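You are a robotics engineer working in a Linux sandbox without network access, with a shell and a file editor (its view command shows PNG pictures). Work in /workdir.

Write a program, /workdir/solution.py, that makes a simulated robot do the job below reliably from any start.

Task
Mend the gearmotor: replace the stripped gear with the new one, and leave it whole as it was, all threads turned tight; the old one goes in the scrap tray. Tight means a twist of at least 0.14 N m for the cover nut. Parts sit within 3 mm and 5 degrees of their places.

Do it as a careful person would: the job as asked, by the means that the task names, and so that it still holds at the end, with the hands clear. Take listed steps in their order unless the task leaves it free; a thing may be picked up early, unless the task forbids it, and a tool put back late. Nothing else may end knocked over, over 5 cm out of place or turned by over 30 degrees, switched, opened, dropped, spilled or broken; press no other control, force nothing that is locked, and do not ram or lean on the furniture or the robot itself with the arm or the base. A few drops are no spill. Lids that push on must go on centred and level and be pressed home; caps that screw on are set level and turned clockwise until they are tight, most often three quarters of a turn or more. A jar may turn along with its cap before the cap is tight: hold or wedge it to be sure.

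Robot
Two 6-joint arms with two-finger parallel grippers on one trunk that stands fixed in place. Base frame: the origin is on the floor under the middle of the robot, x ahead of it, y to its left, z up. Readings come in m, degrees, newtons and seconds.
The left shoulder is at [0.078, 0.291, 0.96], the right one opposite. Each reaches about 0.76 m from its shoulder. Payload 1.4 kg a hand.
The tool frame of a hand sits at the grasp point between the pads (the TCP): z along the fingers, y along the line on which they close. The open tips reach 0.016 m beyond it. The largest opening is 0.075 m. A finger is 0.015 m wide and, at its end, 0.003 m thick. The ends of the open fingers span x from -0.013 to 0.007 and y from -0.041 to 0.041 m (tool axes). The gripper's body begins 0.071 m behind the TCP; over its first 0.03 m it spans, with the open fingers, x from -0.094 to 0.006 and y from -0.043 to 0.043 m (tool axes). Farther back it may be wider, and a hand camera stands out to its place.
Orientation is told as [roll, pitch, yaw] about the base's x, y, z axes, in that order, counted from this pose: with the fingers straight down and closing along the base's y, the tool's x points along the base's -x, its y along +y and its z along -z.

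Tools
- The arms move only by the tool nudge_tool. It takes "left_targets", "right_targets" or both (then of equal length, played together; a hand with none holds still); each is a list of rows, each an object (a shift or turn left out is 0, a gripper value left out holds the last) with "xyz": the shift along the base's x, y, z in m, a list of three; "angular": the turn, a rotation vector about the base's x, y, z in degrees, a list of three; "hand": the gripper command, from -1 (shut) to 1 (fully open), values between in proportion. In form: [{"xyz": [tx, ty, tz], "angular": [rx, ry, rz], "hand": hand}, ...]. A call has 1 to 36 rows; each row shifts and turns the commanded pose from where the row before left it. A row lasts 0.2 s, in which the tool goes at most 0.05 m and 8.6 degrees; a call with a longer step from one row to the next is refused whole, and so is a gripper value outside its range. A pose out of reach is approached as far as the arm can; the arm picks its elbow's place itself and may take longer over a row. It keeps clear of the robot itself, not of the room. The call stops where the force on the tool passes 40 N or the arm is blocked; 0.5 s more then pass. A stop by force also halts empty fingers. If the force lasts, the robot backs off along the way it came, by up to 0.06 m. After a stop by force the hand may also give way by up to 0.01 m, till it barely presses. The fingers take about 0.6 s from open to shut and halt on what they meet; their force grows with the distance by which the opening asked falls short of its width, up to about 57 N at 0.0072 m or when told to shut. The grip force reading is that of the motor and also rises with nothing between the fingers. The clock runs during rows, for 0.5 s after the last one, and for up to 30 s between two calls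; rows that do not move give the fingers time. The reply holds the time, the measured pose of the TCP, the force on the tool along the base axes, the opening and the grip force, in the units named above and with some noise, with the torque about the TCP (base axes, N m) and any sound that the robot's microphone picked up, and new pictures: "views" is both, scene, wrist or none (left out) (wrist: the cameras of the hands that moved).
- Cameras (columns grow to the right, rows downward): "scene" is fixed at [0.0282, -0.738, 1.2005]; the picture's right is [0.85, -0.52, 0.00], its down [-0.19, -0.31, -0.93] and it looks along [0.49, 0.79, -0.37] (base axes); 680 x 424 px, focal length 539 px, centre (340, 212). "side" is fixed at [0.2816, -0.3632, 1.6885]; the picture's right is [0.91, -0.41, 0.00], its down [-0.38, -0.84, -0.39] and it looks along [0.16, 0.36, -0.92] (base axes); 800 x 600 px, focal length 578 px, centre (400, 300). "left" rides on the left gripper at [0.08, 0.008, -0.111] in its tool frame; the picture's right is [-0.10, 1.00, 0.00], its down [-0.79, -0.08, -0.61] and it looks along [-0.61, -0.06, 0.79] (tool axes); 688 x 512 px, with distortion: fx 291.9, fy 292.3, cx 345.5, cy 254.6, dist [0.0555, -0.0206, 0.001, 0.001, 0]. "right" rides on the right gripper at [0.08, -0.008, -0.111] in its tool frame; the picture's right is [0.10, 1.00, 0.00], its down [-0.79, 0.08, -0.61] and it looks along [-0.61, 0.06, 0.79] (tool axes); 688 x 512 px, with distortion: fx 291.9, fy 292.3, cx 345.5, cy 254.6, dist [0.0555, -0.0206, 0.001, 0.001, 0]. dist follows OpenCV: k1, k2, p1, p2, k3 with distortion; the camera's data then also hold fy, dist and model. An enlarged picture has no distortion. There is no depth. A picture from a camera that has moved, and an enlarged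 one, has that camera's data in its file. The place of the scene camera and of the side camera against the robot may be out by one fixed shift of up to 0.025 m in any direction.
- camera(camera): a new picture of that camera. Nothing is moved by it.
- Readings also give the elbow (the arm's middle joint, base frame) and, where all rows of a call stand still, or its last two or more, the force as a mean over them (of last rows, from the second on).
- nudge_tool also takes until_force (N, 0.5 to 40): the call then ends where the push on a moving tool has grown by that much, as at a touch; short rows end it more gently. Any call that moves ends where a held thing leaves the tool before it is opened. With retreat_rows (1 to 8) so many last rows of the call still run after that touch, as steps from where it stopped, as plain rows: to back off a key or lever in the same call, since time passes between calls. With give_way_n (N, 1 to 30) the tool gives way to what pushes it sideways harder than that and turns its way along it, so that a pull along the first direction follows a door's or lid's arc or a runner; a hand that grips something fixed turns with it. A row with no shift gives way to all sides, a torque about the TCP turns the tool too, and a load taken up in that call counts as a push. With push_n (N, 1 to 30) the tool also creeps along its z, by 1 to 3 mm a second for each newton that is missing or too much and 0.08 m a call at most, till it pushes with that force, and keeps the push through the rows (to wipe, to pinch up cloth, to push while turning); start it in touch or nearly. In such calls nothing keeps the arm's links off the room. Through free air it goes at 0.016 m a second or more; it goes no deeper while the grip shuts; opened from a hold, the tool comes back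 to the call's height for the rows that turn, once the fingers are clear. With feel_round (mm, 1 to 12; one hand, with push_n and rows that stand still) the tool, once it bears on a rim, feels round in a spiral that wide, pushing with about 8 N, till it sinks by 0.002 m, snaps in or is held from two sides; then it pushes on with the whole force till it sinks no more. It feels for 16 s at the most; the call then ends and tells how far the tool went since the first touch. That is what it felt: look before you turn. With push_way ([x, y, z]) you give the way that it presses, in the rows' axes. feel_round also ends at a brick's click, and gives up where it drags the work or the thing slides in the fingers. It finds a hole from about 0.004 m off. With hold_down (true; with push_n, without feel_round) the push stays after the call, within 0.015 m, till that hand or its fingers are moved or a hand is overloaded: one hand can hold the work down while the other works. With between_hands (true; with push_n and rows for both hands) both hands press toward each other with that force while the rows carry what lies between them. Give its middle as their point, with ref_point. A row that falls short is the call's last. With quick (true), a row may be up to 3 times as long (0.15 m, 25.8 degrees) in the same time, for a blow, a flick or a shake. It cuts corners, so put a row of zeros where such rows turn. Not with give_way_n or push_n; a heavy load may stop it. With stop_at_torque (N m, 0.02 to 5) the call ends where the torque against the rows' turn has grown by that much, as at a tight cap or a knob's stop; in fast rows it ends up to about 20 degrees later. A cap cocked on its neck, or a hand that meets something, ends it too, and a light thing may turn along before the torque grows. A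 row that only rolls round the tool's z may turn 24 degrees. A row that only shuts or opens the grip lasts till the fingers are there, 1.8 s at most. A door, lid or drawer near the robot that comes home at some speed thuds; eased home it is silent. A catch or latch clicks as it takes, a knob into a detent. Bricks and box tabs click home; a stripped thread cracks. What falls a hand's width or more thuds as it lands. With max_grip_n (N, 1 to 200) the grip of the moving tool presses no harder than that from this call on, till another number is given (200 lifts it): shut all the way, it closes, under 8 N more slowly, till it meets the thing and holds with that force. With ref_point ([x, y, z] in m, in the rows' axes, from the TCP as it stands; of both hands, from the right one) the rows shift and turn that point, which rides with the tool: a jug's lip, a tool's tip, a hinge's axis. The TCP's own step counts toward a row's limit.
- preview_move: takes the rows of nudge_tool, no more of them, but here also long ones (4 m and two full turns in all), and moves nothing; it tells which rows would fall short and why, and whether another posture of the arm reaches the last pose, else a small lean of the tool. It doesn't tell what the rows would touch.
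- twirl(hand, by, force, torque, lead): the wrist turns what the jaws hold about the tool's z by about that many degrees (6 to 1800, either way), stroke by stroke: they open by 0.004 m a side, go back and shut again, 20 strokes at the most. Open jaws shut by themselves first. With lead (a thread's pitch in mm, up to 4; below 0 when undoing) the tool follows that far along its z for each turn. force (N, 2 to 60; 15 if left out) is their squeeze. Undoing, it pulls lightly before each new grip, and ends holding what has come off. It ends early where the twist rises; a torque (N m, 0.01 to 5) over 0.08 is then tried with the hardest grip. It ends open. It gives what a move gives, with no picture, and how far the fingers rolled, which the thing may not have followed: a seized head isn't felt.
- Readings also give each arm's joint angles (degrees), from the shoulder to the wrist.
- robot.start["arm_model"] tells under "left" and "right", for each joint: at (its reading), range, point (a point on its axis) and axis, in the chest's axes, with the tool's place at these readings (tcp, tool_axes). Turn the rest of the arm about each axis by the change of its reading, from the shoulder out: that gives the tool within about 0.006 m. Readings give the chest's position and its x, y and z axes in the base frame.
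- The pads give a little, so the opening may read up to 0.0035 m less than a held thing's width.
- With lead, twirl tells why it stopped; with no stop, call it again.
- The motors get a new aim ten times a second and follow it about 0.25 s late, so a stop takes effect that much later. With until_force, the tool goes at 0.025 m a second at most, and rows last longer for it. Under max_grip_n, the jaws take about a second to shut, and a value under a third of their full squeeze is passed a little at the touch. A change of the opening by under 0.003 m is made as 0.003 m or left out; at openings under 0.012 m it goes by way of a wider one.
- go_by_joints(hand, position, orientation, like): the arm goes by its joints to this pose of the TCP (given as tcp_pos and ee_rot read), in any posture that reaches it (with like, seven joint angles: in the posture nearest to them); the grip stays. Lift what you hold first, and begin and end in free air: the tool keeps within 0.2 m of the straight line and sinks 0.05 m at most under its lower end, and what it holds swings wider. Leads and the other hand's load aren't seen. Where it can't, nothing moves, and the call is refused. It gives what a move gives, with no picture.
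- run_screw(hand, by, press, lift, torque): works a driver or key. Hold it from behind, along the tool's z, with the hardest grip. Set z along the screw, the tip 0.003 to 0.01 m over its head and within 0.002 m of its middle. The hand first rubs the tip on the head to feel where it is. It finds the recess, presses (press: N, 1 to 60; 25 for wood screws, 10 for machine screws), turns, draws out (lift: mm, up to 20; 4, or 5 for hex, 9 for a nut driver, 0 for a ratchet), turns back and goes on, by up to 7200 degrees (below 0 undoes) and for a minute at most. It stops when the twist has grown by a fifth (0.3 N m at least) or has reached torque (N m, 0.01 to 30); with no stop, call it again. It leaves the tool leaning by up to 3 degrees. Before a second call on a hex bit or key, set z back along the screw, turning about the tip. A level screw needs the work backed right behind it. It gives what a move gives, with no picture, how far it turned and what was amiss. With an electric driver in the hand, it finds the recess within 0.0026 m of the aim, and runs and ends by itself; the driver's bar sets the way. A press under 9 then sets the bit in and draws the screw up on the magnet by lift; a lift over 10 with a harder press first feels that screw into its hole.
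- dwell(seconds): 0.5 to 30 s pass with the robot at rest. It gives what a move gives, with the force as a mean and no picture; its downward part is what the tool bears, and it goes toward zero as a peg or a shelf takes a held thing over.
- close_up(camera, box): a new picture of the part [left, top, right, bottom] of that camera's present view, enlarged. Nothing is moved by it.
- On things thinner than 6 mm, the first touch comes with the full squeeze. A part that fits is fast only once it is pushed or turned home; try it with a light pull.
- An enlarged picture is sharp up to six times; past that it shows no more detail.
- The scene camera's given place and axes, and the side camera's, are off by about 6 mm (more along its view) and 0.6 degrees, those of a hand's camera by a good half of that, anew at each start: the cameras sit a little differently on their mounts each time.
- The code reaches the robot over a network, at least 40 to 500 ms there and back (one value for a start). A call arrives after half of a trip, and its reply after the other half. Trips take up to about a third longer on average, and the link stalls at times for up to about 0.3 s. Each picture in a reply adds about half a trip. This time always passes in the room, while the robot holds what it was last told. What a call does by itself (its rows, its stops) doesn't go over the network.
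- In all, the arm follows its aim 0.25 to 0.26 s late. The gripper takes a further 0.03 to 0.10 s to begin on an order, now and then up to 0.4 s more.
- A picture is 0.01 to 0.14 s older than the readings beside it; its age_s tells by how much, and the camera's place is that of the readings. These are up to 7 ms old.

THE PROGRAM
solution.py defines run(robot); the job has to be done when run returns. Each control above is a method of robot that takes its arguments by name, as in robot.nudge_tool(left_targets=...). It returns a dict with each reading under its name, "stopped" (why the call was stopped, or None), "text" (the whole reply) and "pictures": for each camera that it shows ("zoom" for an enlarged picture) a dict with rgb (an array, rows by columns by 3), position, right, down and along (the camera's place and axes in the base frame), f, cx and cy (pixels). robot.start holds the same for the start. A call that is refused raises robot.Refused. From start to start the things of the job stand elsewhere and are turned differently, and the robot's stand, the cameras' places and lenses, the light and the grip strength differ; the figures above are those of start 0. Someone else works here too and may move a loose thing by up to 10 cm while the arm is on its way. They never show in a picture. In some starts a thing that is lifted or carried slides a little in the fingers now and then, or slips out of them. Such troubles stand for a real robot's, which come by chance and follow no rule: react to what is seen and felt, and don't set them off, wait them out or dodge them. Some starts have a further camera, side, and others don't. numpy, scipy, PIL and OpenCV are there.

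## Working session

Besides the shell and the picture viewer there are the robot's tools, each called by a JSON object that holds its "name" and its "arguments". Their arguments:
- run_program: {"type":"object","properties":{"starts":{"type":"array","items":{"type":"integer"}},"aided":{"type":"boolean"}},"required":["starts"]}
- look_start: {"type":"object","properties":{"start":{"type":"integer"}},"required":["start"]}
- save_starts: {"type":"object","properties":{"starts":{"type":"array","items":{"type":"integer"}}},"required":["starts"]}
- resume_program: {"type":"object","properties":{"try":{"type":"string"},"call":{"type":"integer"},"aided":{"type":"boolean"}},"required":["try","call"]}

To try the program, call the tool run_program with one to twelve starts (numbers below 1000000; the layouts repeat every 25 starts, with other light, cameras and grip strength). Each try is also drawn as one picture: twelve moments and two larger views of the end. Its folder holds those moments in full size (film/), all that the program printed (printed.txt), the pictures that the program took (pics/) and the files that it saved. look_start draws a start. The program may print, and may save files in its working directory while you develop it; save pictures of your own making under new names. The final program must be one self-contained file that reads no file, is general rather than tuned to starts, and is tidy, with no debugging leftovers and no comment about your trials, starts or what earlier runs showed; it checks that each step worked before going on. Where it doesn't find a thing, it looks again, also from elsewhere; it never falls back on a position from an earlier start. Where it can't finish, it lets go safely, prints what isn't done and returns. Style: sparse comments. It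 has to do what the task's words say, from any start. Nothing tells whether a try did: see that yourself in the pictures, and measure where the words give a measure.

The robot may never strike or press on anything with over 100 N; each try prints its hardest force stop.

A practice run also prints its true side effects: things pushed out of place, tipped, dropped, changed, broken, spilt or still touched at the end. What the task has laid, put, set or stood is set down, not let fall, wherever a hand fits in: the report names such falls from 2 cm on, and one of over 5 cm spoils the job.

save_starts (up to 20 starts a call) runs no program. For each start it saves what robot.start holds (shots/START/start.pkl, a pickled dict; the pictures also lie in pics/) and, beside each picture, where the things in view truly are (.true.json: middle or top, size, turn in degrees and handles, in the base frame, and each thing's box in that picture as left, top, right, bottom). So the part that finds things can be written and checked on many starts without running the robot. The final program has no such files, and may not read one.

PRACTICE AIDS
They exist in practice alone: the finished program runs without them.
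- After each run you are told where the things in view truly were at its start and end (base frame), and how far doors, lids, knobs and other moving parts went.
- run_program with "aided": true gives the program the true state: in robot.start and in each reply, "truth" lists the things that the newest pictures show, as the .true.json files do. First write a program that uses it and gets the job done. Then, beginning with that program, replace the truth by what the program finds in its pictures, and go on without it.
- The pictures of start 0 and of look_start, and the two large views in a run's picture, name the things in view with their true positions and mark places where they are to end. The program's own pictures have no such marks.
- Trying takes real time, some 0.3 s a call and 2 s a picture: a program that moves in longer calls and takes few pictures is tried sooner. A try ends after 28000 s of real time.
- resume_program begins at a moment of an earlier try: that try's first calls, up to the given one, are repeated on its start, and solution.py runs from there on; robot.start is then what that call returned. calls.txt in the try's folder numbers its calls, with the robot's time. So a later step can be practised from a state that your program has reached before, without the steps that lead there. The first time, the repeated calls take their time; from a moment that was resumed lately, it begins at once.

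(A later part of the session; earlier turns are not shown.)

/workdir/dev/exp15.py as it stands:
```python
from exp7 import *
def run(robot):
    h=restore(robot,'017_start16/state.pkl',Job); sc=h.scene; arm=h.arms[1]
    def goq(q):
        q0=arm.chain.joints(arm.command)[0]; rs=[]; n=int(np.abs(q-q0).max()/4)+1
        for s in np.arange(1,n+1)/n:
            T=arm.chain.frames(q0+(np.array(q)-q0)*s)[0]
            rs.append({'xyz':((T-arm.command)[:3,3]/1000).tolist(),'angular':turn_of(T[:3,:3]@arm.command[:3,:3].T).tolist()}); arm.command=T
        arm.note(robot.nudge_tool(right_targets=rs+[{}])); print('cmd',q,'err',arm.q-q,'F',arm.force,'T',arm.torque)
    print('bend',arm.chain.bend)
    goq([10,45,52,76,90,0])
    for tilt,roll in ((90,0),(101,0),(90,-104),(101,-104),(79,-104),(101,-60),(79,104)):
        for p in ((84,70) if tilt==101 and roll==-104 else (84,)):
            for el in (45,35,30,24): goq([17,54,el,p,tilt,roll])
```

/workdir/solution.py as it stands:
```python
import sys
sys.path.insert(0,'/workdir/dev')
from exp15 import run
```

```bash
cd /workdir; cat dev/job.py dev/full.py dev/use.sh
```

```text
from hands import *
# ---------------------------------------------------------------- the job

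NUT_OPENING = 29.0
TIGHT = 0.22  # N m beyond the wrist's own friction


def spiral(radius, pitch=1.0, step=0.9):
    points, angle = [], 4.0
    while pitch * angle < 2 * np.pi * radius:
        r = pitch * angle / (2 * np.pi)
        points.append(rot(Z * np.degrees(angle)) @ X * r)
        angle += min(step / r, 1.0)
    return points


class Job(Hands):
    """Fitting parts, turning nuts, and the order of it all."""

    def mount(self, arm):
        """Thread the held gear or cover onto its pin and lower it onto its seat."""
        part, scene = arm.held, self.scene
        G, entry = self.way(arm, part, scene.motor @ part.home, arm.hold)[1], part.entry

        def at(height, aside=0.0, turn=0.0):
            return shifted(G, Z * height + aside) @ pose(part.bore, rot(Z * turn)) @ pose(-part.bore) @ inv(arm.hold)

        def height():
            return (apply(arm.load, part.bore) - G[:3, 3])[2]

        def waggle(level, swings):
            """Press to under a level, turning to and fro ever more, till the part sinks that far."""
            for by in swings:
                turns = by * np.sin(np.linspace(0, 2 * np.pi, 20 * bool(by)))
                arm.follow(arm.line(arm.tool, at(level), 20) + [at(level, 0, turn) for turn in turns] + [at(level - 3)])
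                self.st(arm, f'waggle {level:.1f} by {by}: {height():.1f}')  # dev
                if height() < level + (0.5 if level > 0 else 5):
                    return
            raise Trouble(f'the {part.name} would not go down')

        self.travel(arm, at(entry + 11))
        for radius in (0, 3, 4, 4, 5):
            if radius > 3:
                arm.place(at(entry + 9), 9)
            if radius != 3:
                self.check_hold(arm)
            steps = arm.glide(at(entry - 0.5), 4.5)
            arm.follow(arm.line(arm.tool, steps[0], 50) + steps[1:] + [at(entry - 3), at(entry - 5), at(entry - 7)])
            self.st(arm, f'pushed {height() - entry:.1f}')  # dev
            if radius and height() > entry - 3.5:
                arm.follow([at(entry - 4.5, aside) for aside in spiral(radius)] + [at(entry - 4.5), at(entry - 7)])
                self.st(arm, f'spiral {height() - entry:.1f}')  # dev
            if height() < entry - 3.5:
                break
            if not radius:  # the touch tells the part's true height, and so its distance from the camera
                sight = arm.hold[:3, 3] - arm.camera[:3, 3]
                arm.hold = shifted(arm.hold, sight * 0.7 * np.clip(entry - height(), -3, 3) / (arm.tool[2, :3] @ sight))
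        else:
            raise Trouble(f'the {part.name} would not go onto its pin')
        if part is scene.cover:
            waggle(STUD_TOP - POST_TOP - 4, (0, 1, 2, 3))
        waggle(-1, (0, 0.5, 1) if part is scene.cover else (0, 6, 12))
        part.seated = True
        arm.open(part.width + 11)
        arm.go(shifted(arm.tool, 22 * Z))
        self.scene.sight(arm, self.look(arm, part, scene.where(part), 'seated'), part, scene.where(part), (1, 1, 2, 1, 1, 1))  # dev

    # Nuts

    def at_nut(self, nut, hold, heading, rise):
        return shifted(turned(self.scene.motor @ nut.home, heading), Z * rise) @ inv(hold)

    def arc(self, nut, hold, start, end, rise, lead=0.0, step=20.0):
        share = np.linspace(0, 1, int(abs(end - start) / step) + 2)[1:]
        share = 0.75 * share + 0.125 * (1 - np.cos(np.pi * share))
        return [self.at_nut(nut, hold, start + s * (end - start), rise + lead * s * (end - start) / 360) for s in share]

    def straddle(self, arm, nut, hold):
        """Set the open fingers round a nut on its stud, after views from both ends of the stroke."""
        low, high = self.stroke(arm, nut, hold)
        self.use(arm)
        for heading in (high, low, (low + high) / 2):
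            self.travel(arm, self.at_nut(nut, hold, heading, 25), opening=NUT_OPENING)
            self.scene.fix(arm, [arm.look()])
        low, high = self.stroke(arm, nut, hold)
        print('   stroke', arm.side, round(angle_between(hold[2, :3], -Z)), round(low), round(high))  # dev
        if high - low < 40:
            raise Trouble(f'the {nut.name} is out of reach')
        arm.place(self.at_nut(nut, hold, heading, nut.rise))
        return low, high

    def regrip(self, arm, nut, hold, heading):
        steps = self.arc(nut, hold, yaw_of((arm.tool @ hold)[:3, 0] @ rot(Z * heading)) + heading, heading, nut.rise)
        arm.follow([NUT_OPENING] + steps + [shifted(steps[-1], 0.2 * Z), 0.0], quick=True, rest=0)
        if not arm.grips(nut):
            raise Trouble(f'the fingers missed the {nut.name}')

    def comes_off(self, arm, nut, hold, heading):
        """Pull lightly on the gripped nut."""
        before = arm.tips[2]
        arm.go(self.at_nut(nut, hold, heading, nut.rise + 9), 45)
        self.st(arm, f'pulled {arm.tips[2] - before:.1f}')  # dev
        if arm.tips[2] > before + 5:
            return True
        arm.go(self.at_nut(nut, hold, heading, nut.rise), 45, rest=0)
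        return False

    def unscrew(self, arm, nut, hold):
        low, high = self.straddle(arm, nut, hold)
        for _ in range(int(3600 / (high - low))):
            self.regrip(arm, nut, hold, low)
            arm.follow(self.arc(nut, hold, low, high, nut.rise, THREAD), quick=True, rest=0)
            nut.rise = min(nut.rise + THREAD * (high - low) / 360, THREAD_START)
            self.st(arm, f'rise {nut.rise:.2f}')  # dev
            if nut.rise > THREAD_START - THREAD and self.comes_off(arm, nut, hold, high):
                return self.lift(arm, nut, arm.tool @ hold)
        raise Trouble(f'the {nut.name} would not come off')

    def start_nut(self, arm):
        """Set the held nut on its stud and turn it till the thread holds it."""
        nut = arm.held
        low, high = self.stroke(arm, nut, arm.hold)
        print('   stroke', arm.side, round(angle_between(arm.hold[2, :3], -Z)), round(low), round(high))  # dev
        self.travel(arm, self.at_nut(nut, arm.hold, low, nut.entry + 11))
        self.scene.fix(arm, [arm.look()])
        for radius in (0, 2.5, 3, 4):
            steps = self.arc(nut, arm.hold, low, high, nut.entry + 11)
            arm.follow(steps + arm.glide(steps[-1])[1:], quick=True, rest=0)
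            self.check_hold(arm)
            steps = arm.glide(self.at_nut(nut, arm.hold, high, nut.entry - 0.5), 4.5)
            steps += [shifted(steps[-1], -depth * Z) for depth in (2.5, 4.5, 6)]
            steps += [shifted(steps[-1], aside) for aside in spiral(radius)] + steps[-1:]
            arm.follow(arm.line(arm.tool, steps[0], 50) + steps[1:])
            self.st(arm, f'pushed {radius}')  # dev
            arm.follow(self.arc(nut, arm.hold, high, low, nut.entry - 6.5, step=15), quick=True)
            self.st(arm, 'turned')  # dev
            nut.rise = THREAD_START - THREAD * (high - low) / 360
            if not self.comes_off(arm, nut, arm.hold, low):
                nut.seated, arm.held = True, None
                return low, high
        raise Trouble(f'the {nut.name} would not take its thread')

    def run_down(self, arm, nut, hold, low, high):
        """Turn a started nut down, stroke by stroke, till it is tight."""
        for _ in range(int(4000 / (high - low))):
            self.regrip(arm, nut, hold, high)
            steps = self.arc(nut, hold, high, low, nut.rise - 0.5, THREAD, 20 if nut.rise > 1.5 else 12)
            try:
                arm.follow(steps, quick=True, rest=0, stop_at_torque=0.1)
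                nut.rise, resists = max(nut.rise - THREAD * (high - low) / 360, -0.5), arm.torque[2] > 0.15
            except Trouble:
                resists = True
            self.st(arm, f'rise {nut.rise:.2f} {resists}')  # dev
            if (resists or nut.rise <= -0.5) and self.nip(arm, nut, hold, low, min(high, (low + high) / 2 + 45)):
                arm.open(NUT_OPENING)
                arm.go(shifted(arm.tool, 25 * Z))
                self.scene.sight(arm, self.look(arm, nut, self.scene.motor @ nut.home, 'tight'), nut, self.scene.motor @ nut.home, (0.3, 0.3, 3, 0.5, 0.5, 1))  # dev
                nut.rise = 0.0
                return
        raise Trouble(f'the {nut.name} would not come tight')

    def nip(self, arm, nut, hold, low, high):
        """Turn the nut on in small steps, weighing the twist against that of the empty hand. Tells if it got tight."""
        def creep(heading):
            arm.follow([self.at_nut(nut, hold, heading + left, nut.rise) for left in (2.5, 0)], rest=2)
            return arm.torque[2]

        arm.open(NUT_OPENING)
        arm.follow(self.arc(nut, hold, yaw_of((arm.tool @ hold)[:3, 0] @ rot(Z * high)) + high, high, nut.rise), quick=True, rest=0)
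        idle, twists = np.mean([creep(high - step) for step in (5, 10, 15)]), []
        arm.follow([0.0], rest=0)
        for heading in np.arange(high - 20, low - 1, -5):
            twists.append(creep(heading) - idle)
            self.st(arm, f'   nip {heading:.0f} idle {idle:.2f} twist {twists[-1]:.2f}')  # dev
            if not arm.grips(nut) or len(twists) > 3 and max(twists) < 0.07:
                return False
            if len(twists) > 1 and np.mean(twists[-2:]) > TIGHT:
                return True
        return sum(twist > 0.8 * TIGHT for twist in twists) > 3

    # The steps. Each can be begun again from wherever its part has got to.

    def grab(self, arm, part, hold):
        (self.unscrew if part.seated and part in self.scene.nuts else self.take)(arm, part, hold)

    def best(self, part, T):
        mark, arm, hold = self.choose(part, [T])
        if mark <= 0:
            raise Trouble(f'the {part.name} can\'t be reached')
        return arm, hold

    def stage(self, part, goal):
        """Set a part on a free place from which it can be taken to a goal."""
        here = self.scene.where(part)
        first = self.best(part, here)
        second = first if np.allclose(here, goal) else self.best(part, goal)
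        part.berth = self.spot(part, [first, second], goal[:3, 3]) if part.berth is None else part.berth
        self.grab(first[0], part, first[1])
        self.put_aside(first[0], [first, second], goal[:3, 3])

    def fetch(self, part, goal):
        """Take a part in a hold that also serves at the goal."""
        mark, arm, hold = self.choose(part, [self.scene.where(part), goal])
        if not part.square or mark < max(0.01, self.choose(part, [goal])[0] / 2):
            self.stage(part, goal)
            _, arm, hold = self.choose(part, [part.T, goal])
        self.take(arm, part, hold)
        return arm, hold

    def remove(self, part):
        if part.seated or not part.square:
            self.stage(part, self.scene.motor @ part.home)

    def scrap(self, part):
        scene, tray = self.scene, self.scene.tray
        if tray.T is None:
            self.find(tray)
        arm, _ = self.fetch(part, shifted(tray.T, 4 * Z))
        for _ in range(2):
            mark, T = self.spy(arm, self.hover(arm, shifted(tray.T, 4 * Z)), tray)
            print('   tray', round(mark, 2), None if T is None else untwist(inv(tray.T) @ T))  # dev
            if mark < 0.5:
                tray.last, tray.T = tray.T, None
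                raise Trouble('the scrap tray is not where it was')
            moved = norm((T - tray.T)[:3, 3])
            self.locate(tray, T)
            if moved < 20:
                break
        if self.way(arm, part, shifted(tray.T, 4 * Z), arm.hold)[0] <= 0:
            raise Trouble('the scrap tray is out of reach')
        self.set_down(arm, shifted(tray.T, 4 * Z))
        if abs(part.T[2, 3] - arm.tips[2] + 30 + part.height) > 8:
            raise Trouble(f'the {part.name} did not reach the floor of the tray')
        scene.sight(arm, self.look(arm, part, part.T, 'scrapped'), part, part.T, (3, 3, 2, 1, 1, 1))  # dev

    def refit(self, part):
        if not part.seated:
            self.mount(self.fetch(part, self.scene.motor @ part.home)[0])

    def fasten(self, nut):
        home = self.scene.motor @ nut.home
        if nut.seated:
            arm, hold = self.best(nut, home)
            low, high = self.straddle(arm, nut, hold)
        else:
            arm, hold = self.fetch(nut, home)
            low, high = self.start_nut(arm)
        self.run_down(arm, nut, hold, low, high)

    def recover(self, part):
        """Get the hand clear after a mishap, and the part into a known place."""
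        arm = self.busy
        if arm.held is not None and not arm.grips(part):
            part.last, arm.held = arm.load, None
        if arm.held is None:
            if part.T is not None and not part.seated:
                part.last, part.T = part.T, None
            arm.open(max(arm.width, part.width + 11))
        arm.go(self.aloft(arm, shifted(arm.tool, 20 * Z)), 40)
        if arm.held is not None:
            self.put_aside(arm, [(arm, arm.hold)], arm.load[:3, 3])
        if self.scene.where(part) is None:
            self.find(part)

    def insist(self, step, part):
        print(f'== {step.__name__} {part.name} at {self.busy and self.busy.reply["time"]}')  # dev
        for attempt in range(8):
            try:
                if attempt:
                    self.recover(part)
                return step(part)
            except Trouble as trouble:
                print(f'Trouble: {trouble}.')
        raise Lost(f'the {part.name} could not be dealt with')

    def plan(self):
        scene = self.scene
        steps = [(self.remove, part) for part in (*scene.nuts, scene.cover, *scene.gears[::-1])] + [(self.scrap, scene.old)]
        return steps + [(self.refit, part) for part in (scene.new, *scene.gears, scene.cover)] + [(self.fasten, nut) for nut in scene.nuts]

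    def prepare(self):
        scene, home = self.scene, self.scene.cover.home
        self.survey()
        scene.cover.berth = self.spot(scene.cover, [self.best(scene.cover, scene.motor @ home)], scene.motor[:3, 3])

    def withdraw(self):
        """Set down whatever is held, and take the hand away."""
        arm = self.busy
        if arm is not None:
            if arm.held is not None and arm.grips(arm.held):
                self.put_aside(arm, [(arm, arm.hold)], arm.load[:3, 3])
            arm.open(max(arm.width, NUT_OPENING))
            self.use(None)


def run(robot):
    job = Job(robot)
    todo = job.plan()
    try:
        job.prepare()
        while todo:
            job.insist(*todo[0])
            todo.pop(0)
    except (Lost, Trouble, robot.Refused) as trouble:
        print(f'Stopped: {trouble}. Not done:', ', '.join(f'{step.__name__} the {part.name}' for step, part in todo))
    try:
        job.withdraw()
    except (Trouble, robot.Refused) as trouble:
        print(f'The hand is not clear: {trouble}.')
"""Runs the job with logs, and saves the state after each step so that a try can be resumed."""
import job
from job import *
import pickle,traceback,time,os,json
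np.set_printoptions(suppress=True,linewidth=220,precision=2,legacy='1.25')
class Counted:
    def __init__(s,robot,n=0): s.robot,s.n,s.start,s.Refused=robot,n,robot.start,robot.Refused
    def __getattr__(s,k):
        f=getattr(s.robot,k)
        def g(**a): s.n+=1; return f(**a)
        return g
def dump(h,name):
    keep=[(a.robot,a.reply) for a in h.arms]; r=h.robot; h.robot=None; w=[a.whole.image for a in h.arms]; cells=h.scene.cells; h.scene.cells=None
    for a in h.arms: a.robot=a.reply=a.whole.image=None
    pickle.dump(h,open(name,'wb'))
    for a,(x,y),im in zip(h.arms,keep,w): a.robot,a.reply,a.whole.image=x,y,im
    h.robot=r; h.scene.cells=cells
def restore(robot,path):
    o=pickle.load(open('/workdir/runs/'+path,'rb')); h=Job.__new__(Job); h.robot=robot; sc=h.scene=Scene(); h.arms=[]; h.busy=None
    for k in('motor','mat','low','terrain'): setattr(sc,k,getattr(o.scene,k))
    P={p.name:p for p in sc.parts}
    for p in o.scene.parts:
        for k in('seated','T','last','berth','rise','square','decoys'): setattr(P[p.name],k,getattr(p,k))
    for b in o.arms:
        a=Arm.__new__(Arm); a.__dict__.update(b.__dict__); a.robot=robot; a.note(robot.start); a.held=b.held and P[b.held.name]; h.arms.append(a)
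        if b is o.busy: h.busy=a
    return h
def dump_shots():
    for s in SHOTS:
        for v in s['views']: v.image=None
    pickle.dump(dict(log=LOG,shots=SHOTS),open('log.pkl','wb'))
def run(robot,state=None,first=0,last=99):
    robot=Counted(robot); t0=time.time()
    h=Job(robot) if state is None else restore(robot,state); todo=h.plan()
    try:
        if state is None: h.prepare()
        for k in range(first,min(last+1,len(todo))):
            dump(h,f'state{k}.pkl'); print(f'STEP {k} call {robot.n} real {time.time()-t0:.0f}',flush=True)
            h.insist(*todo[k])
        print('DONE')
    except Exception: traceback.print_exc(file=__import__('sys').stdout)
    try: h.withdraw()
    except Exception: traceback.print_exc(file=__import__('sys').stdout)
    dump_shots()
    print('\n'*3+'.'*1500)
#!/bin/bash
cat > /workdir/solution.py <<EOT
import sys
sys.path.insert(0,'/workdir/dev')
from $1 import run
EOT
```

```bash
cd /workdir; bash dev/use.sh full; cat solution.py; python -c "
import sys; sys.path.insert(0,'dev'); import full"
```

```text
import sys
sys.path.insert(0,'/workdir/dev')
from full import run
```

{"name": "run_program", "arguments": {"starts": [0,6,16,23]}}

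```text
start 0: the program ran to its end; ended at 554 s after 239 calls; force stops 0; side effects: none; picture: runs/024_start0/film.png
truly, at the start (base frame, m): new gear middle [0.375, -0.094, 0.747], turned 123.0 degrees; black gear middle [0.51, 0.111, 0.807], turned -90.0 degrees; blue gear middle [0.51, 0.085, 0.814], turned -90.0 degrees; gold gear middle [0.51, 0.058, 0.821], turned -90.0 degrees; output gear middle [0.51, 0.029, 0.839], turned -90.0 degrees; gear cover plate middle [0.51, 0.08, 0.841], turned -90.0 degrees; cover nut middle [0.51, 0.178, 0.845], turned -90.0 degrees; cover nut middle [0.51, -0.018, 0.845], turned -90.0 degrees; stripped gear middle [0.51, 0.137, 0.8], turned -90.0 degrees; scrap tray top [0.51, -0.3, 0.744], turned -90.0 degrees; scrap tray middle [0.51, -0.3, 0.757], turned -90.0 degrees
truly, at the end (base frame, m): new gear middle [0.375, -0.094, 0.747], turned 123.0 degrees; black gear middle [0.51, 0.111, 0.807], turned -90.0 degrees; blue gear middle [0.51, 0.085, 0.814], turned -90.0 degrees; gold gear middle [0.51, 0.058, 0.821], turned -90.0 degrees; output gear middle [0.51, 0.029, 0.839], turned -90.0 degrees; gear cover plate middle [0.51, 0.079, 0.841], turned -90.0 degrees; cover nut middle [0.511, 0.254, 0.746], turned -27.0 degrees; cover nut middle [0.412, -0.093, 0.746], turned -173.0 degrees; stripped gear middle [0.51, 0.137, 0.8], turned -90.0 degrees; scrap tray top [0.51, -0.3, 0.744], turned -90.0 degrees; scrap tray middle [0.51, -0.3, 0.757], turned -90.0 degrees
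-0.54 -1.74 -0.9 ] [-0.24  0.24  0.02]
   fix right True 0.85 maha 1.6 dtool [0.27 1.55 0.65] [ 0.18 -0.19  0.27]
   fix right True 0.85 maha 1.0 dtool [0.02 0.69 0.63] [ 0.19 -0.02 -0.22]
   stroke right 20 -33 97
Trouble: the fingers missed the second nut.
   choose second nut l20:0.20 l30:0.50 l40:0.50 r20:0.70 r30:0.70 r40:0.65
   choose second nut l20:0.20 l30:0.50 l40:0.50 r20:0.70 r30:0.70 r40:0.65
   fix right True 0.85 maha 3.5 dtool [-0.45 -2.82 -0.9 ] [-0.55  0.2  -0.1 ]
   fix right True 0.84 maha 4.0 dtool [-2.92  0.69 -2.76] [-0.23  0.65  0.37]
   fix right True 0.85 maha 6.7 dtool [3.9  1.1  3.48] [ 0.64 -0.81 -0.55]
   stroke right 20 -33 97
Trouble: the fingers missed the second nut.
Traceback (most recent call last):
  File "/workdir/dev/full.py", line 39, in run
    h.insist(*todo[k])
    ~~~~~~~~^^^^^^^^^^
  File "/workdir/dev/job.py", line 274, in insist
    raise Lost(f'the {part.name} could not be dealt with')
arm.Lost: the second nut could not be dealt with



.........................................................................................................................................................................................................................................................................................................................................................................................................................................................................................................................................................................................................................................................................................................................................................................................................................................................................................................................................................................................................................................................................................................................................................................................................................................................................................................................................................................................................................................................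...................................................................................................

start 6: the program ran to its end; ended at 358 s after 155 calls; force stops 0; side effects: none; picture: runs/024_start6/film.png
truly, at the start (base frame, m): new gear middle [0.582, 0.218, 0.747], turned -110.0 degrees; black gear middle [0.51, 0.261, 0.807], turned -90.0 degrees; blue gear middle [0.51, 0.235, 0.814], turned -90.0 degrees; gold gear middle [0.51, 0.208, 0.821], turned -90.0 degrees; output gear middle [0.51, 0.179, 0.839], turned -90.0 degrees; gear cover plate middle [0.51, 0.23, 0.841], turned -90.0 degrees; cover nut middle [0.51, 0.328, 0.845], turned -90.0 degrees; cover nut middle [0.51, 0.132, 0.845], turned -90.0 degrees; stripped gear middle [0.51, 0.287, 0.8], turned -90.0 degrees; scrap tray top [0.51, -0.15, 0.744], turned -90.0 degrees; scrap tray middle [0.51, -0.15, 0.757], turned -90.0 degrees
truly, at the end (base frame, m): new gear middle [0.582, 0.218, 0.747], turned -110.0 degrees; black gear middle [0.51, 0.261, 0.807], turned -90.0 degrees; blue gear middle [0.51, 0.235, 0.814], turned -90.0 degrees; gold gear middle [0.51, 0.208, 0.821], turned -90.0 degrees; output gear middle [0.51, 0.179, 0.839], turned -90.0 degrees; gear cover plate middle [0.51, 0.23, 0.841], turned -90.0 degrees; cover nut middle [0.51, 0.328, 0.849], turned 36.0 degrees; cover nut middle [0.51, 0.132, 0.845], turned -90.0 degrees; stripped gear middle [0.51, 0.287, 0.8], turned -90.0 degrees; scrap tray top [0.51, -0.15, 0.744], turned -90.0 degrees; scrap tray middle [0.51, -0.15, 0.757], turned -90.0 degrees
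 dtool [ 0.6  -0.7   0.26] [-0.08 -0.15 -0.13]
   fix left True 0.89 maha 0.7 dtool [0.28 0.81 0.54] [ 0.05 -0.12  0.15]
   fix left True 0.84 maha 0.6 dtool [-1.19 -0.31 -0.52] [ 0.   0.3 -0. ]
   stroke left 10 -106 114
  348.7 l rise 3.91 [-95.33   0.48 109.43] w 18.6 F [-2.5 -0.9 -0.1] T [ 0.11 -0.05 -0.05] 
   follow: ['time: 351.1', 'left hand out of reach, approached as far as the arm can: row 6 (row 6: joint 6 at its end (1 is at the shoulder); short by 0.011 m and 24.0 degrees)', "left joints allow a turn about the tool's z of: [50.0, 0.0]"] q [   3.62   46.04   65.6    79.07   91.5  -117.91] cmd [  2.45  45.52  66.93  72.25  80.64 109.17] [14.37 40.31 -6.16]
Trouble: the left arm fell short.
Traceback (most recent call last):
  File "/workdir/dev/full.py", line 39, in run
    h.insist(*todo[k])
    ~~~~~~~~^^^^^^^^^^
  File "/workdir/dev/job.py", line 274, in insist
    raise Lost(f'the {part.name} could not be dealt with')
arm.Lost: the first nut could not be dealt with



.........................................................................................................................................................................................................................................................................................................................................................................................................................................................................................................................................................................................................................................................................................................................................................................................................................................................................................................................................................................................................................................................................................................................................................................................................................................................................................................................................................................................................................................................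...................................................................................................

start 16: the program ran to its end; ended at 442 s after 223 calls; force stops 0; side effects: none; picture: runs/024_start16/film.png
truly, at the start (base frame, m): new gear middle [0.472, -0.338, 0.751], turned 100.0 degrees; black gear middle [0.51, -0.211, 0.807], turned -135.0 degrees; blue gear middle [0.491, -0.23, 0.814], turned -135.0 degrees; gold gear middle [0.472, -0.249, 0.821], turned -135.0 degrees; output gear middle [0.452, -0.27, 0.839], turned -135.0 degrees; gear cover plate middle [0.488, -0.233, 0.841], turned -135.0 degrees; cover nut middle [0.557, -0.164, 0.845], turned -135.0 degrees; cover nut middle [0.419, -0.303, 0.845], turned -135.0 degrees; stripped gear middle [0.528, -0.193, 0.8], turned -135.0 degrees; scrap tray top [0.219, -0.502, 0.744], turned -135.0 degrees; scrap tray middle [0.219, -0.502, 0.757], turned -135.0 degrees; leaflet middle [0.649, -0.478, 0.873], turned -149.0 degrees
truly, at the end (base frame, m): new gear middle [0.472, -0.338, 0.751], turned 100.0 degrees; black gear middle [0.51, -0.211, 0.807], turned -135.0 degrees; blue gear middle [0.491, -0.23, 0.814], turned -135.0 degrees; gold gear middle [0.472, -0.249, 0.821], turned -135.0 degrees; output gear middle [0.452, -0.27, 0.839], turned -135.0 degrees; gear cover plate middle [0.488, -0.233, 0.841], turned -135.0 degrees; cover nut middle [0.496, -0.056, 0.746], turned -139.0 degrees; cover nut middle [0.419, -0.303, 0.849], turned 12.0 degrees; stripped gear middle [0.528, -0.193, 0.8], turned -135.0 degrees; scrap tray top [0.219, -0.502, 0.744], turned -135.0 degrees; scrap tray middle [0.219, -0.502, 0.757], turned -135.0 degrees; leaflet middle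 [0.649, -0.478, 0.873], turned -149.0 degrees
67] [ 0.26  0.21 -0.05]
   fix right True 0.9 maha 0.6 dtool [0.1  0.01 0.58] [-0.03 -0.08 -0.05]
   stroke right 0 -116 114
  430.2 r rise 4.09 [ 98.46   0.33 105.67] w 18.1 F [-2.5  0.2  1.6] T [ 0.14 -0.33 -0.08] 
  431.3 r pulled 1.2 [ 99.02  -1.46 106.82] w 18.1 F [-0.9 -1.8 -9.5] T [ 0.01 -0.33 -0.04] 
   follow: ['time: 433.9', 'right hand out of reach, approached as far as the arm can: row 5 (row 5: joint 6 at its end (1 is at the shoulder); short by 0.01 m and 23.0 degrees)', "right joints allow a turn about the tool's z of: [240.0, 0.0]"] q [   1.86   12.98  116.38   44.23   91.38 -118.07] cmd [ -7.41  17.7  110.91  47.98  90.98 108.45] [ 4.88 21.59 -3.67]
Trouble: the right arm fell short.
Traceback (most recent call last):
  File "/workdir/dev/full.py", line 39, in run
    h.insist(*todo[k])
    ~~~~~~~~^^^^^^^^^^
  File "/workdir/dev/job.py", line 274, in insist
    raise Lost(f'the {part.name} could not be dealt with')
arm.Lost: the second nut could not be dealt with



..........................................................................................................................................................................................................................................................................................................................................................................................................................................................................................................................................................................................................................................................................................................................................................................................................................................................................................................................................................................................................................................................................................................................................................................................................................................................................................................................................................................................................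..................................................................................................................................................

start 23: the program ran to its end; ended at 192 s after 100 calls; force stops 0; side effects: none; picture: runs/024_start23/film.png
truly, at the start (base frame, m): new gear middle [0.45, -0.101, 0.752], turned 2.0 degrees; black gear middle [0.51, 0.061, 0.807], turned -90.0 degrees; blue gear middle [0.51, 0.035, 0.814], turned -90.0 degrees; gold gear middle [0.51, 0.008, 0.821], turned -90.0 degrees; output gear middle [0.51, -0.021, 0.839], turned -90.0 degrees; gear cover plate middle [0.51, 0.03, 0.841], turned -90.0 degrees; cover nut middle [0.51, 0.128, 0.845], turned -90.0 degrees; cover nut middle [0.51, -0.068, 0.845], turned -90.0 degrees; stripped gear middle [0.51, 0.087, 0.8], turned -90.0 degrees; scrap tray top [0.51, -0.35, 0.744], turned -90.0 degrees; scrap tray middle [0.51, -0.35, 0.757], turned -90.0 degrees
truly, at the end (base frame, m): new gear middle [0.45, -0.101, 0.752], turned 2.0 degrees; black gear middle [0.51, 0.061, 0.807], turned -90.0 degrees; blue gear middle [0.51, 0.035, 0.814], turned -90.0 degrees; gold gear middle [0.51, 0.008, 0.821], turned -90.0 degrees; output gear middle [0.51, -0.021, 0.839], turned -90.0 degrees; gear cover plate middle [0.51, 0.03, 0.841], turned -90.0 degrees; cover nut middle [0.51, 0.128, 0.847], turned -68.0 degrees; cover nut middle [0.51, -0.068, 0.845], turned -90.0 degrees; stripped gear middle [0.51, 0.087, 0.8], turned -90.0 degrees; scrap tray top [0.51, -0.35, 0.744], turned -90.0 degrees; scrap tray middle [0.51, -0.35, 0.757], turned -90.0 degrees
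6 (row 6: joint 6 at its end (1 is at the shoulder); short by 0.012 m and 24.0 degrees)', "left joints allow a turn about the tool's z of: [10.0, 0.0]"] q [ -19.14   54.39   50.67   81.62   94.03 -118.31] cmd [-21.49  53.03  53.49  75.12  78.87  98.52] [ 8.71 15.76 -3.62]
Trouble: the left arm fell short.
   follow: ['time: 186.0', 'left hand out of reach, approached as far as the arm can: row 3 (row 3: joint 4, 6 at its end (1 is at the shoulder); short by 0.007 m and 0.0 degrees)', "left joints allow a turn about the tool's z of: [0.0, 0.0]"] q [ -19.88   54.54   48.94   87.56   91.91 -117.19] cmd [ -19.15   54.98   45.28   86.67   94.   -117.3 ] [21.39  5.35 10.13]
Trouble: the left arm fell short.
Traceback (most recent call last):
  File "/workdir/dev/full.py", line 39, in run
    h.insist(*todo[k])
    ~~~~~~~~^^^^^^^^^^
  File "/workdir/dev/job.py", line 274, in insist
    raise Lost(f'the {part.name} could not be dealt with')
arm.Lost: the first nut could not be dealt with



.........................................................................................................................................................................................................................................................................................................................................................................................................................................................................................................................................................................................................................................................................................................................................................................................................................................................................................................................................................................................................................................................................................................................................................................................................................................................................................................................................................................................................................................................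...................................................................................................
```

```bash
cd /workdir; grep -v '^   \(fix\|sight\|shot\)' runs/024_start0/printed.txt | cut -c1-330 | head -90
```

```text
   anchor left True [  80.27    6.34 -111.  ]
   anchor right True [  83.47   -9.14 -116.85]
motor [507.08  83.73 740.  ] -87.83312572691034
   found scrap tray [380.25   6.55   0.  ] tilt 0.0
   found new gear [ 173.3  -134.57    1.36] tilt 0.9
   choose cover l0:0.93 l10:1.65 l20:1.59 l30:1.54 l40:1.49 r40:1.50
STEP 0 call 38 real 134
== remove first nut at 52.6
   choose first nut l0:2.00 l10:1.75 l20:1.50 l30:1.20 l40:0.95
   stroke left 0 -130 -25
   91.8 l rise 0.23 [-99.43  -2.14 101.83] w 18.6 F [-2.9  0.3  0. ] T [-0.04  0.05 -0.04] 
   96.9 l rise 0.47 [-98.95  -1.95 100.72] w 18.6 F [-2.8  1.5 -1.8] T [-0.2   0.   -0.04] 
  102.2 l rise 0.70 [-98.45  -0.92 102.08] w 18.6 F [-5.7  1.1  0.2] T [ 0.01 -0.14 -0.1 ] 
  107.5 l rise 0.93 [-98.3   -1.76 103.21] w 18.6 F [-4.1  0.5  0.1] T [ 0.06  0.03 -0.04] 
  112.7 l rise 1.17 [-98.7   -0.89 102.69] w 18.6 F [-5.4  1.5 -0.8] T [-0.06 -0.12 -0.01] 
  118.0 l rise 1.40 [-98.68  -0.67 102.67] w 18.6 F [ 4.6 -1.5  1.3] T [-0.01  0.19 -0.04] 
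  123.0 l rise 1.63 [-99.37  -1.37 102.14] w 18.6 F [-4.8  1.8 -0.5] T [-0.09 -0.06 -0.04] 
  128.1 l rise 1.87 [-99.14  -1.29 104.27] w 18.6 F [ 2.2 -1.3  0.7] T [ 0.14  0.05 -0.07] 
  133.5 l rise 2.10 [-98.99  -1.38 103.4 ] w 18.6 F [ 2.9 -0.8  0.6] T [-0.05  0.18  0.02] 
  138.6 l rise 2.33 [-98.86  -0.87 103.67] w 18.3 F [-2.9  2.3  0.1] T [-0.12  0.06 -0.08] 
  144.1 l rise 2.57 [-98.94  -0.47 102.29] w 18.6 F [ 2.8 -0.4  0.1] T [ 0.1  -0.07 -0.02] 
  149.2 l rise 2.80 [-99.4   -1.81 103.28] w 18.3 F [-6.4  1.4  0. ] T [-0.03 -0.17 -0.05] 
  154.2 l rise 3.03 [-100.11   -2.48  103.8 ] w 18.8 F [-5.7  1.5  0.7] T [-0.12 -0.05 -0.06] 
  159.2 l rise 3.27 [-98.45  -1.48 104.02] w 18.6 F [-5.8  1.5  0.4] T [-0.03 -0.07 -0.05] 
  164.3 l rise 3.50 [-98.49  -1.59 103.75] w 18.6 F [-0.1  1.2  0.1] T [-0.19 -0.03 -0.07] 
  169.4 l rise 3.73 [-98.92  -1.45 104.81] w 18.6 F [-3.5  1.6  0.5] T [-0.13  0.05 -0.04] 
  174.5 l rise 3.97 [-98.85  -1.28 104.3 ] w 18.6 F [-0.6  0.  -0.3] T [ 0.09  0.06 -0.03] 
  179.6 l rise 4.20 [-99.44  -2.74 104.81] w 18.6 F [-3.4  1.   0.5] T [ 0.03 -0.11  0.01] 
  181.0 l pulled 1.1 [-99.08  -3.01 105.93] w 18.6 F [-2.7  1.1 -3.9] T [ 0.03 -0.08 -0.06] 
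  187.3 l rise 4.43 [-98.97  -1.99 104.26] w 18.6 F [-4.9  1.8 -0.3] T [ 0.05 -0.2  -0.02] 
  188.8 l pulled 1.3 [-99.07  -2.3  105.55] w 18.6 F [-2.8 -0.1 -3.5] T [ 0.1  -0.15  0.01] 
  194.9 l rise 4.67 [-98.88  -0.55 106.62] w 18.6 F [ 4.1 -0.3  2.2] T [-0.04  0.06 -0.07] 
  196.3 l pulled 0.6 [-99.26  -2.51 107.23] w 18.6 F [-4.3  1.4 -6.9] T [-0.05 -0.03 -0.05] 
  202.5 l rise 4.80 [-98.22  -0.78 107.93] w 18.6 F [-3.2  0.6 -0.7] T [ 0.02 -0.03 -0.01] 
  203.9 l pulled 7.3 [-98.21   1.52 115.24] w 18.6 F [-4.3  0.9 -1.5] T [-0.02 -0.04 -0.01] 
  205.5 l drawn [-97.3    3.25 120.49] w 18.6 F [-1.9  0.2 -0.9] T [ 0.05 -0.02  0.01] 
   bare 1.0 0 of 69
  215.4 l down 5 [-172.16   -3.88   -4.1 ] w 18.6 F [-1.4 -0.6 -0.3] T [0.02 0.01 0.  ] 
  216.8 l down 9 [-172.88   -3.33   -4.13] w 18.6 F [-0.1  0.   2.8] T [ 0.04  0.03 -0.01] 
STEP 1 call 105 real 671
== remove second nut at 220.3
   choose second nut l20:0.20 l30:0.50 l40:0.50 r20:0.85 r30:0.80 r40:0.65
   stroke right 20 -33 102
  254.1 r rise 0.30 [ 97.59   5.9  111.87] w 18.8 F [-3.7 -2.3  1.1] T [ 0.1  -0.09 -0.05] 
  259.7 r rise 0.60 [ 98.04   4.77 109.1 ] w 18.6 F [-4.7 -2.7 -0.1] T [ 0.07 -0.19 -0.03] 
  265.2 r rise 0.90 [ 98.59   5.69 111.21] w 18.8 F [0.4 0.1 0.5] T [-0.1   0.4  -0.13] 
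  270.6 r rise 1.20 [ 97.     9.35 115.37] w 18.6 F [-2.2 -2.4  0.8] T [ 0.01  0.1  -0.06] 
  276.1 r rise 1.50 [ 98.19   8.78 114.17] w 18.8 F [-3.2 -2.3  1.7] T [-0.04 -0.03 -0.06] 
  281.6 r rise 1.80 [ 95.55   7.38 114.42] w 18.6 F [-4.4 -2.   1.4] T [ 0.07  0.14 -0.09] 
  287.1 r rise 2.10 [ 97.59   7.87 114.22] w 18.6 F [-3.5 -1.3  0. ] T [-0.02  0.28 -0.05] 
  292.6 r rise 2.40 [ 96.11   8.65 115.46] w 18.6 F [-3.5 -1.9  1.7] T [-0.06  0.12 -0.06] 
  298.1 r rise 2.70 [ 98.57   7.76 114.55] w 18.6 F [-1.3 -1.2 -0.1] T [-0.05  0.18 -0.07] 
  303.5 r rise 3.00 [ 95.78   7.78 114.96] w 18.8 F [-2.7 -2.4  0.8] T [ 0.03 -0.04 -0.05] 
  309.0 r rise 3.30 [ 95.85  11.02 119.88] w 18.3 F [-2.7 -1.8  1.8] T [-0.07 -0.03 -0.04] 
  314.6 r rise 3.60 [ 96.45   9.89 116.72] w 18.8 F [-2.9 -2.   0.1] T [-0.04 -0.03 -0.07] 
  320.1 r rise 3.90 [ 98.04   5.11 113.22] w 18.6 F [ 0.  -0.8 -0.9] T [-0.01  0.29 -0.09] 
  325.8 r rise 4.20 [ 99.5    5.76 111.73] w 18.8 F [ 1.2 -0.3 -0.4] T [-0.04 -0.15 -0.05] 
  327.0 r pulled -5.1 [101.49   1.28 106.62] w 18.8 F [-1.  -1.5 -1.4] T [-0.02 -0.2   0.04] 
  333.7 r rise 4.50 [ 98.57   7.14 113.64] w 18.6 F [-3.2 -2.   0.9] T [ 0.05 -0.13 -0.03] 
  334.9 r pulled -7.3 [101.49   1.01 106.34] w 18.3 F [-1.2 -0.9 -1.4] T [ 0.01 -0.02 -0.05] 
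  341.5 r rise 4.80 [ 98.28   7.72 114.35] w 18.6 F [1.9 0.6 0.5] T [-0.11  0.17 -0.07] 
  342.7 r pulled -8.5 [100.85   0.68 105.82] w 18.6 F [-3.5 -3.6 -0.6] T [ 0.08 -0.21 -0.03] 
  349.2 r rise 4.80 [ 94.03   0.61 114.44] w 18.6 F [-2.8 -2.4 -1.3] T [-0.02 -0.08 -0.04] 
  350.5 r pulled 2.1 [ 97.17  -3.95 116.59] w 18.6 F [-2.  -0.5 -0.6] T [-0.01  0.02  0.  ] 
  357.0 r rise 4.80 [ 96.06   1.22 116.23] w 18.8 F [-0.9 -0.3 -1.1] T [-0.03 -0.06 -0.02] 
  358.2 r pulled 1.6 [ 97.86  -3.   117.82] w 18.8 F [-3.3 -2.4 -1.6] T [-0.03 -0.03 -0.01] 
Trouble: the fingers missed the second nut.
   choose second nut l20:0.20 l30:0.50 l40:0.50 r20:0.75 r30:0.70 r40:0.65
   choose second nut l20:0.20 l30:0.50 l40:0.50 r20:0.75 r30:0.70 r40:0.65
   stroke right 20 -33 102
Trouble: the fingers missed the second nut.
   choose second nut l20:0.20 l30:0.50 l40:0.50 r20:0.75 r30:0.70 r40:0.65
   choose second nut l20:0.20 l30:0.50 l40:0.50 r20:0.75 r30:0.70 r40:0.65
   follow: ['time: 404.5', "right joints allow a turn about the tool's z of: [10.0, -70.0]", 'stops so far: 1', 'stopped in row 8 (right hand): the arm was blocked; the commanded pose is now the measured one'] q [ 31.32  66.14  30.02  70.43 102.67 -47.42] cmd [35.98 63.84 26.63 76.6  70.67 71.08] [-8.92 21.98 36.13]
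Trouble: stopped in row 8 (right hand): the arm was blocked; the commanded pose is now the measured one.
   choose second nut l20:0.20 l30:0.50 l40:0.50 r20:0.65 r30:0.70 r40:0.65
   choose second nut l20:0.20 l30:0.50 l40:0.50 r20:0.65 r30:0.70 r40:0.65
   stroke right 30 -38 107
Trouble: the fingers missed the second nut.
   choose second nut l20:0.20 l30:0.50 l40:0.50 r20:0.70 r30:0.70 r40:0.65
   choose second nut l20:0.20 l30:0.50 l40:0.50 r20:0.70 r30:0.70 r40:0.65
   stroke right 20 -33 97
Trouble: the fingers missed the second nut.
   choose second nut l20:0.20 l30:0.50 l40:0.50 r20:0.70 r30:0.70 r40:0.65
   choose second nut l20:0.20 l30:0.50 l40:0.50 r20:0.70 r30:0.70 r40:0.65
   stroke right 20 -33 97
Trouble: the fingers missed the second nut.
   choose second nut l20:0.20 l30:0.50 l40:0.50 r20:0.70 r30:0.70 r40:0.65
   choose second nut l20:0.20 l30:0.50 l40:0.50 r20:0.70 r30:0.70 r40:0.65
   stroke right 20 -33 97
```

```bash
cd /workdir; grep -v '^   \(fix\|sight\|shot\)' runs/024_start6/printed.txt | cut -c1-400 | head -40; cat runs/024_start6/calls.txt | sed -n 35,50p | cut -c1-300
```

```text
   anchor left True [  82.76    7.77 -111.81]
   anchor right False [ 75.46  -8.94 -98.19]
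   anchor right False
   anchor right False
   anchor right False
motor [505.22 231.16 740.  ] -88.94706552639808
   found scrap tray [403.36   7.37  -0.  ] tilt 0.0
   found new gear [ 9.72 71.38  1.39] tilt 0.5
   choose cover l0:1.70 l0:1.70 l10:1.65 l10:1.64 l20:1.59 l20:1.45 l30:1.54 l40:1.49
STEP 0 call 45 real 154
== remove first nut at 64.3
   choose first nut l0:0.60 l10:1.75 l20:1.50 l30:1.15 l40:0.90
   stroke left 10 -106 114
  101.8 l rise 0.49 [-96.49   0.82 104.49] w 18.3 F [-4.3 -0.3  0.3] T [ 0.08 -0.05 -0.05] 
   follow: ['time: 104.0', 'left hand out of reach, approached as far as the arm can: row 6 (row 6: joint 6 at its end (1 is at the shoulder); short by 0.011 m and 24.0 degrees)', "left joints allow a turn about the tool's z of: [60.0, 0.0]"] q [   3.74   45.67   66.88   77.98   91.38 -117.85] cmd [  2.26  45.02  68.25  71.17  81.01 108.93] [14.2  39.45 -5.32]
Trouble: the left arm fell short.
   choose first nut l0:0.55 l10:1.75 l20:1.50 l30:1.15 l40:0.85
   choose first nut l0:0.55 l10:1.75 l20:1.50 l30:1.15 l40:0.85
   stroke left 10 -106 114
  137.3 l rise 0.98 [-96.39   0.64 106.19] w 18.6 F [ 3.1 -0.4 -0.6] T [ 0.08  0.06 -0.07] 
   follow: ['time: 139.5', 'left hand out of reach, approached as far as the arm can: row 6 (row 6: joint 6 at its end (1 is at the shoulder); short by 0.011 m and 24.0 degrees)', "left joints allow a turn about the tool's z of: [60.0, 0.0]"] q [   3.58   45.94   66.32   78.4    91.65 -117.86] cmd [  2.38  45.29  67.84  71.41  80.77 109.06] [14.4  40.05 -5.81]
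Trouble: the left arm fell short.
   choose first nut l0:0.55 l10:1.75 l20:1.45 l30:1.15 l40:0.85
   choose first nut l0:0.55 l10:1.75 l20:1.45 l30:1.15 l40:0.85
   stroke left 10 -106 114
  172.8 l rise 1.47 [-96.22   0.82 105.74] w 18.6 F [2.9 0.9 0.1] T [ 0.01  0.13 -0.05] 
   follow: ['time: 175.0', 'left hand out of reach, approached as far as the arm can: row 6 (row 6: joint 6 at its end (1 is at the shoulder); short by 0.011 m and 24.0 degrees)', "left joints allow a turn about the tool's z of: [60.0, 0.0]"] q [   3.79   45.82   67.08   77.84   91.18 -117.69] cmd [  2.41  45.37  67.67  71.52  80.71 109.12] [15.81 39.98 -3.7 ]
Trouble: the left arm fell short.
   choose first nut l0:0.55 l10:1.75 l20:1.45 l30:1.15 l40:0.85
   choose first nut l0:0.55 l10:1.75 l20:1.45 l30:1.15 l40:0.85
   stroke left 10 -106 114
  206.4 l rise 1.96 [-95.51   0.1  106.22] w 18.6 F [-1.5  0.   0.6] T [ 0.04  0.21 -0.07] 
   follow: ['time: 208.6', 'left hand out of reach, approached as far as the arm can: row 6 (row 6: joint 6 at its end (1 is at the shoulder); short by 0.011 m and 24.0 degrees)', "left joints allow a turn about the tool's z of: [50.0, 0.0]"] q [   3.65   46.03   66.07   78.56   91.18 -117.93] cmd [  2.43  45.41  67.47  71.72  80.67 109.13] [14.19 40.95 -5.81]
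Trouble: the left arm fell short.
   choose first nut l0:0.55 l10:1.75 l20:1.45 l30:1.10 l40:0.85
   choose first nut l0:0.55 l10:1.75 l20:1.45 l30:1.10 l40:0.85
   stroke left 10 -106 114
  241.8 l rise 2.44 [-97.19   0.17 106.72] w 18.6 F [-3.5 -0.5  0.5] T [ 0.07 -0.12 -0.04] 
   follow: ['time: 244.2', 'left hand out of reach, approached as far as the arm can: row 6 (row 6: joint 6 at its end (1 is at the shoulder); short by 0.012 m and 24.0 degrees)', "left joints allow a turn about the tool's z of: [50.0, 0.0]"] q [   3.78   46.35   65.68   79.2    91.03 -117.73] cmd [  2.39  45.53  67.29  71.86  80.58 109.21] [15.76 40.   -5.55]
Trouble: the left arm fell short.
35 48.0 s nudge_tool
36 48.4 s camera
37 49.9 s nudge_tool
38 50.3 s camera
39 52.7 s nudge_tool
40 53.1 s camera
41 56.6 s nudge_tool
42 61.5 s nudge_tool
43 61.9 s camera
44 64.3 s nudge_tool
45 64.6 s camera
46 76.6 s nudge_tool
47 78.5 s nudge_tool
48 78.9 s camera
49 87.2 s nudge_tool
50 87.6 s camera
```

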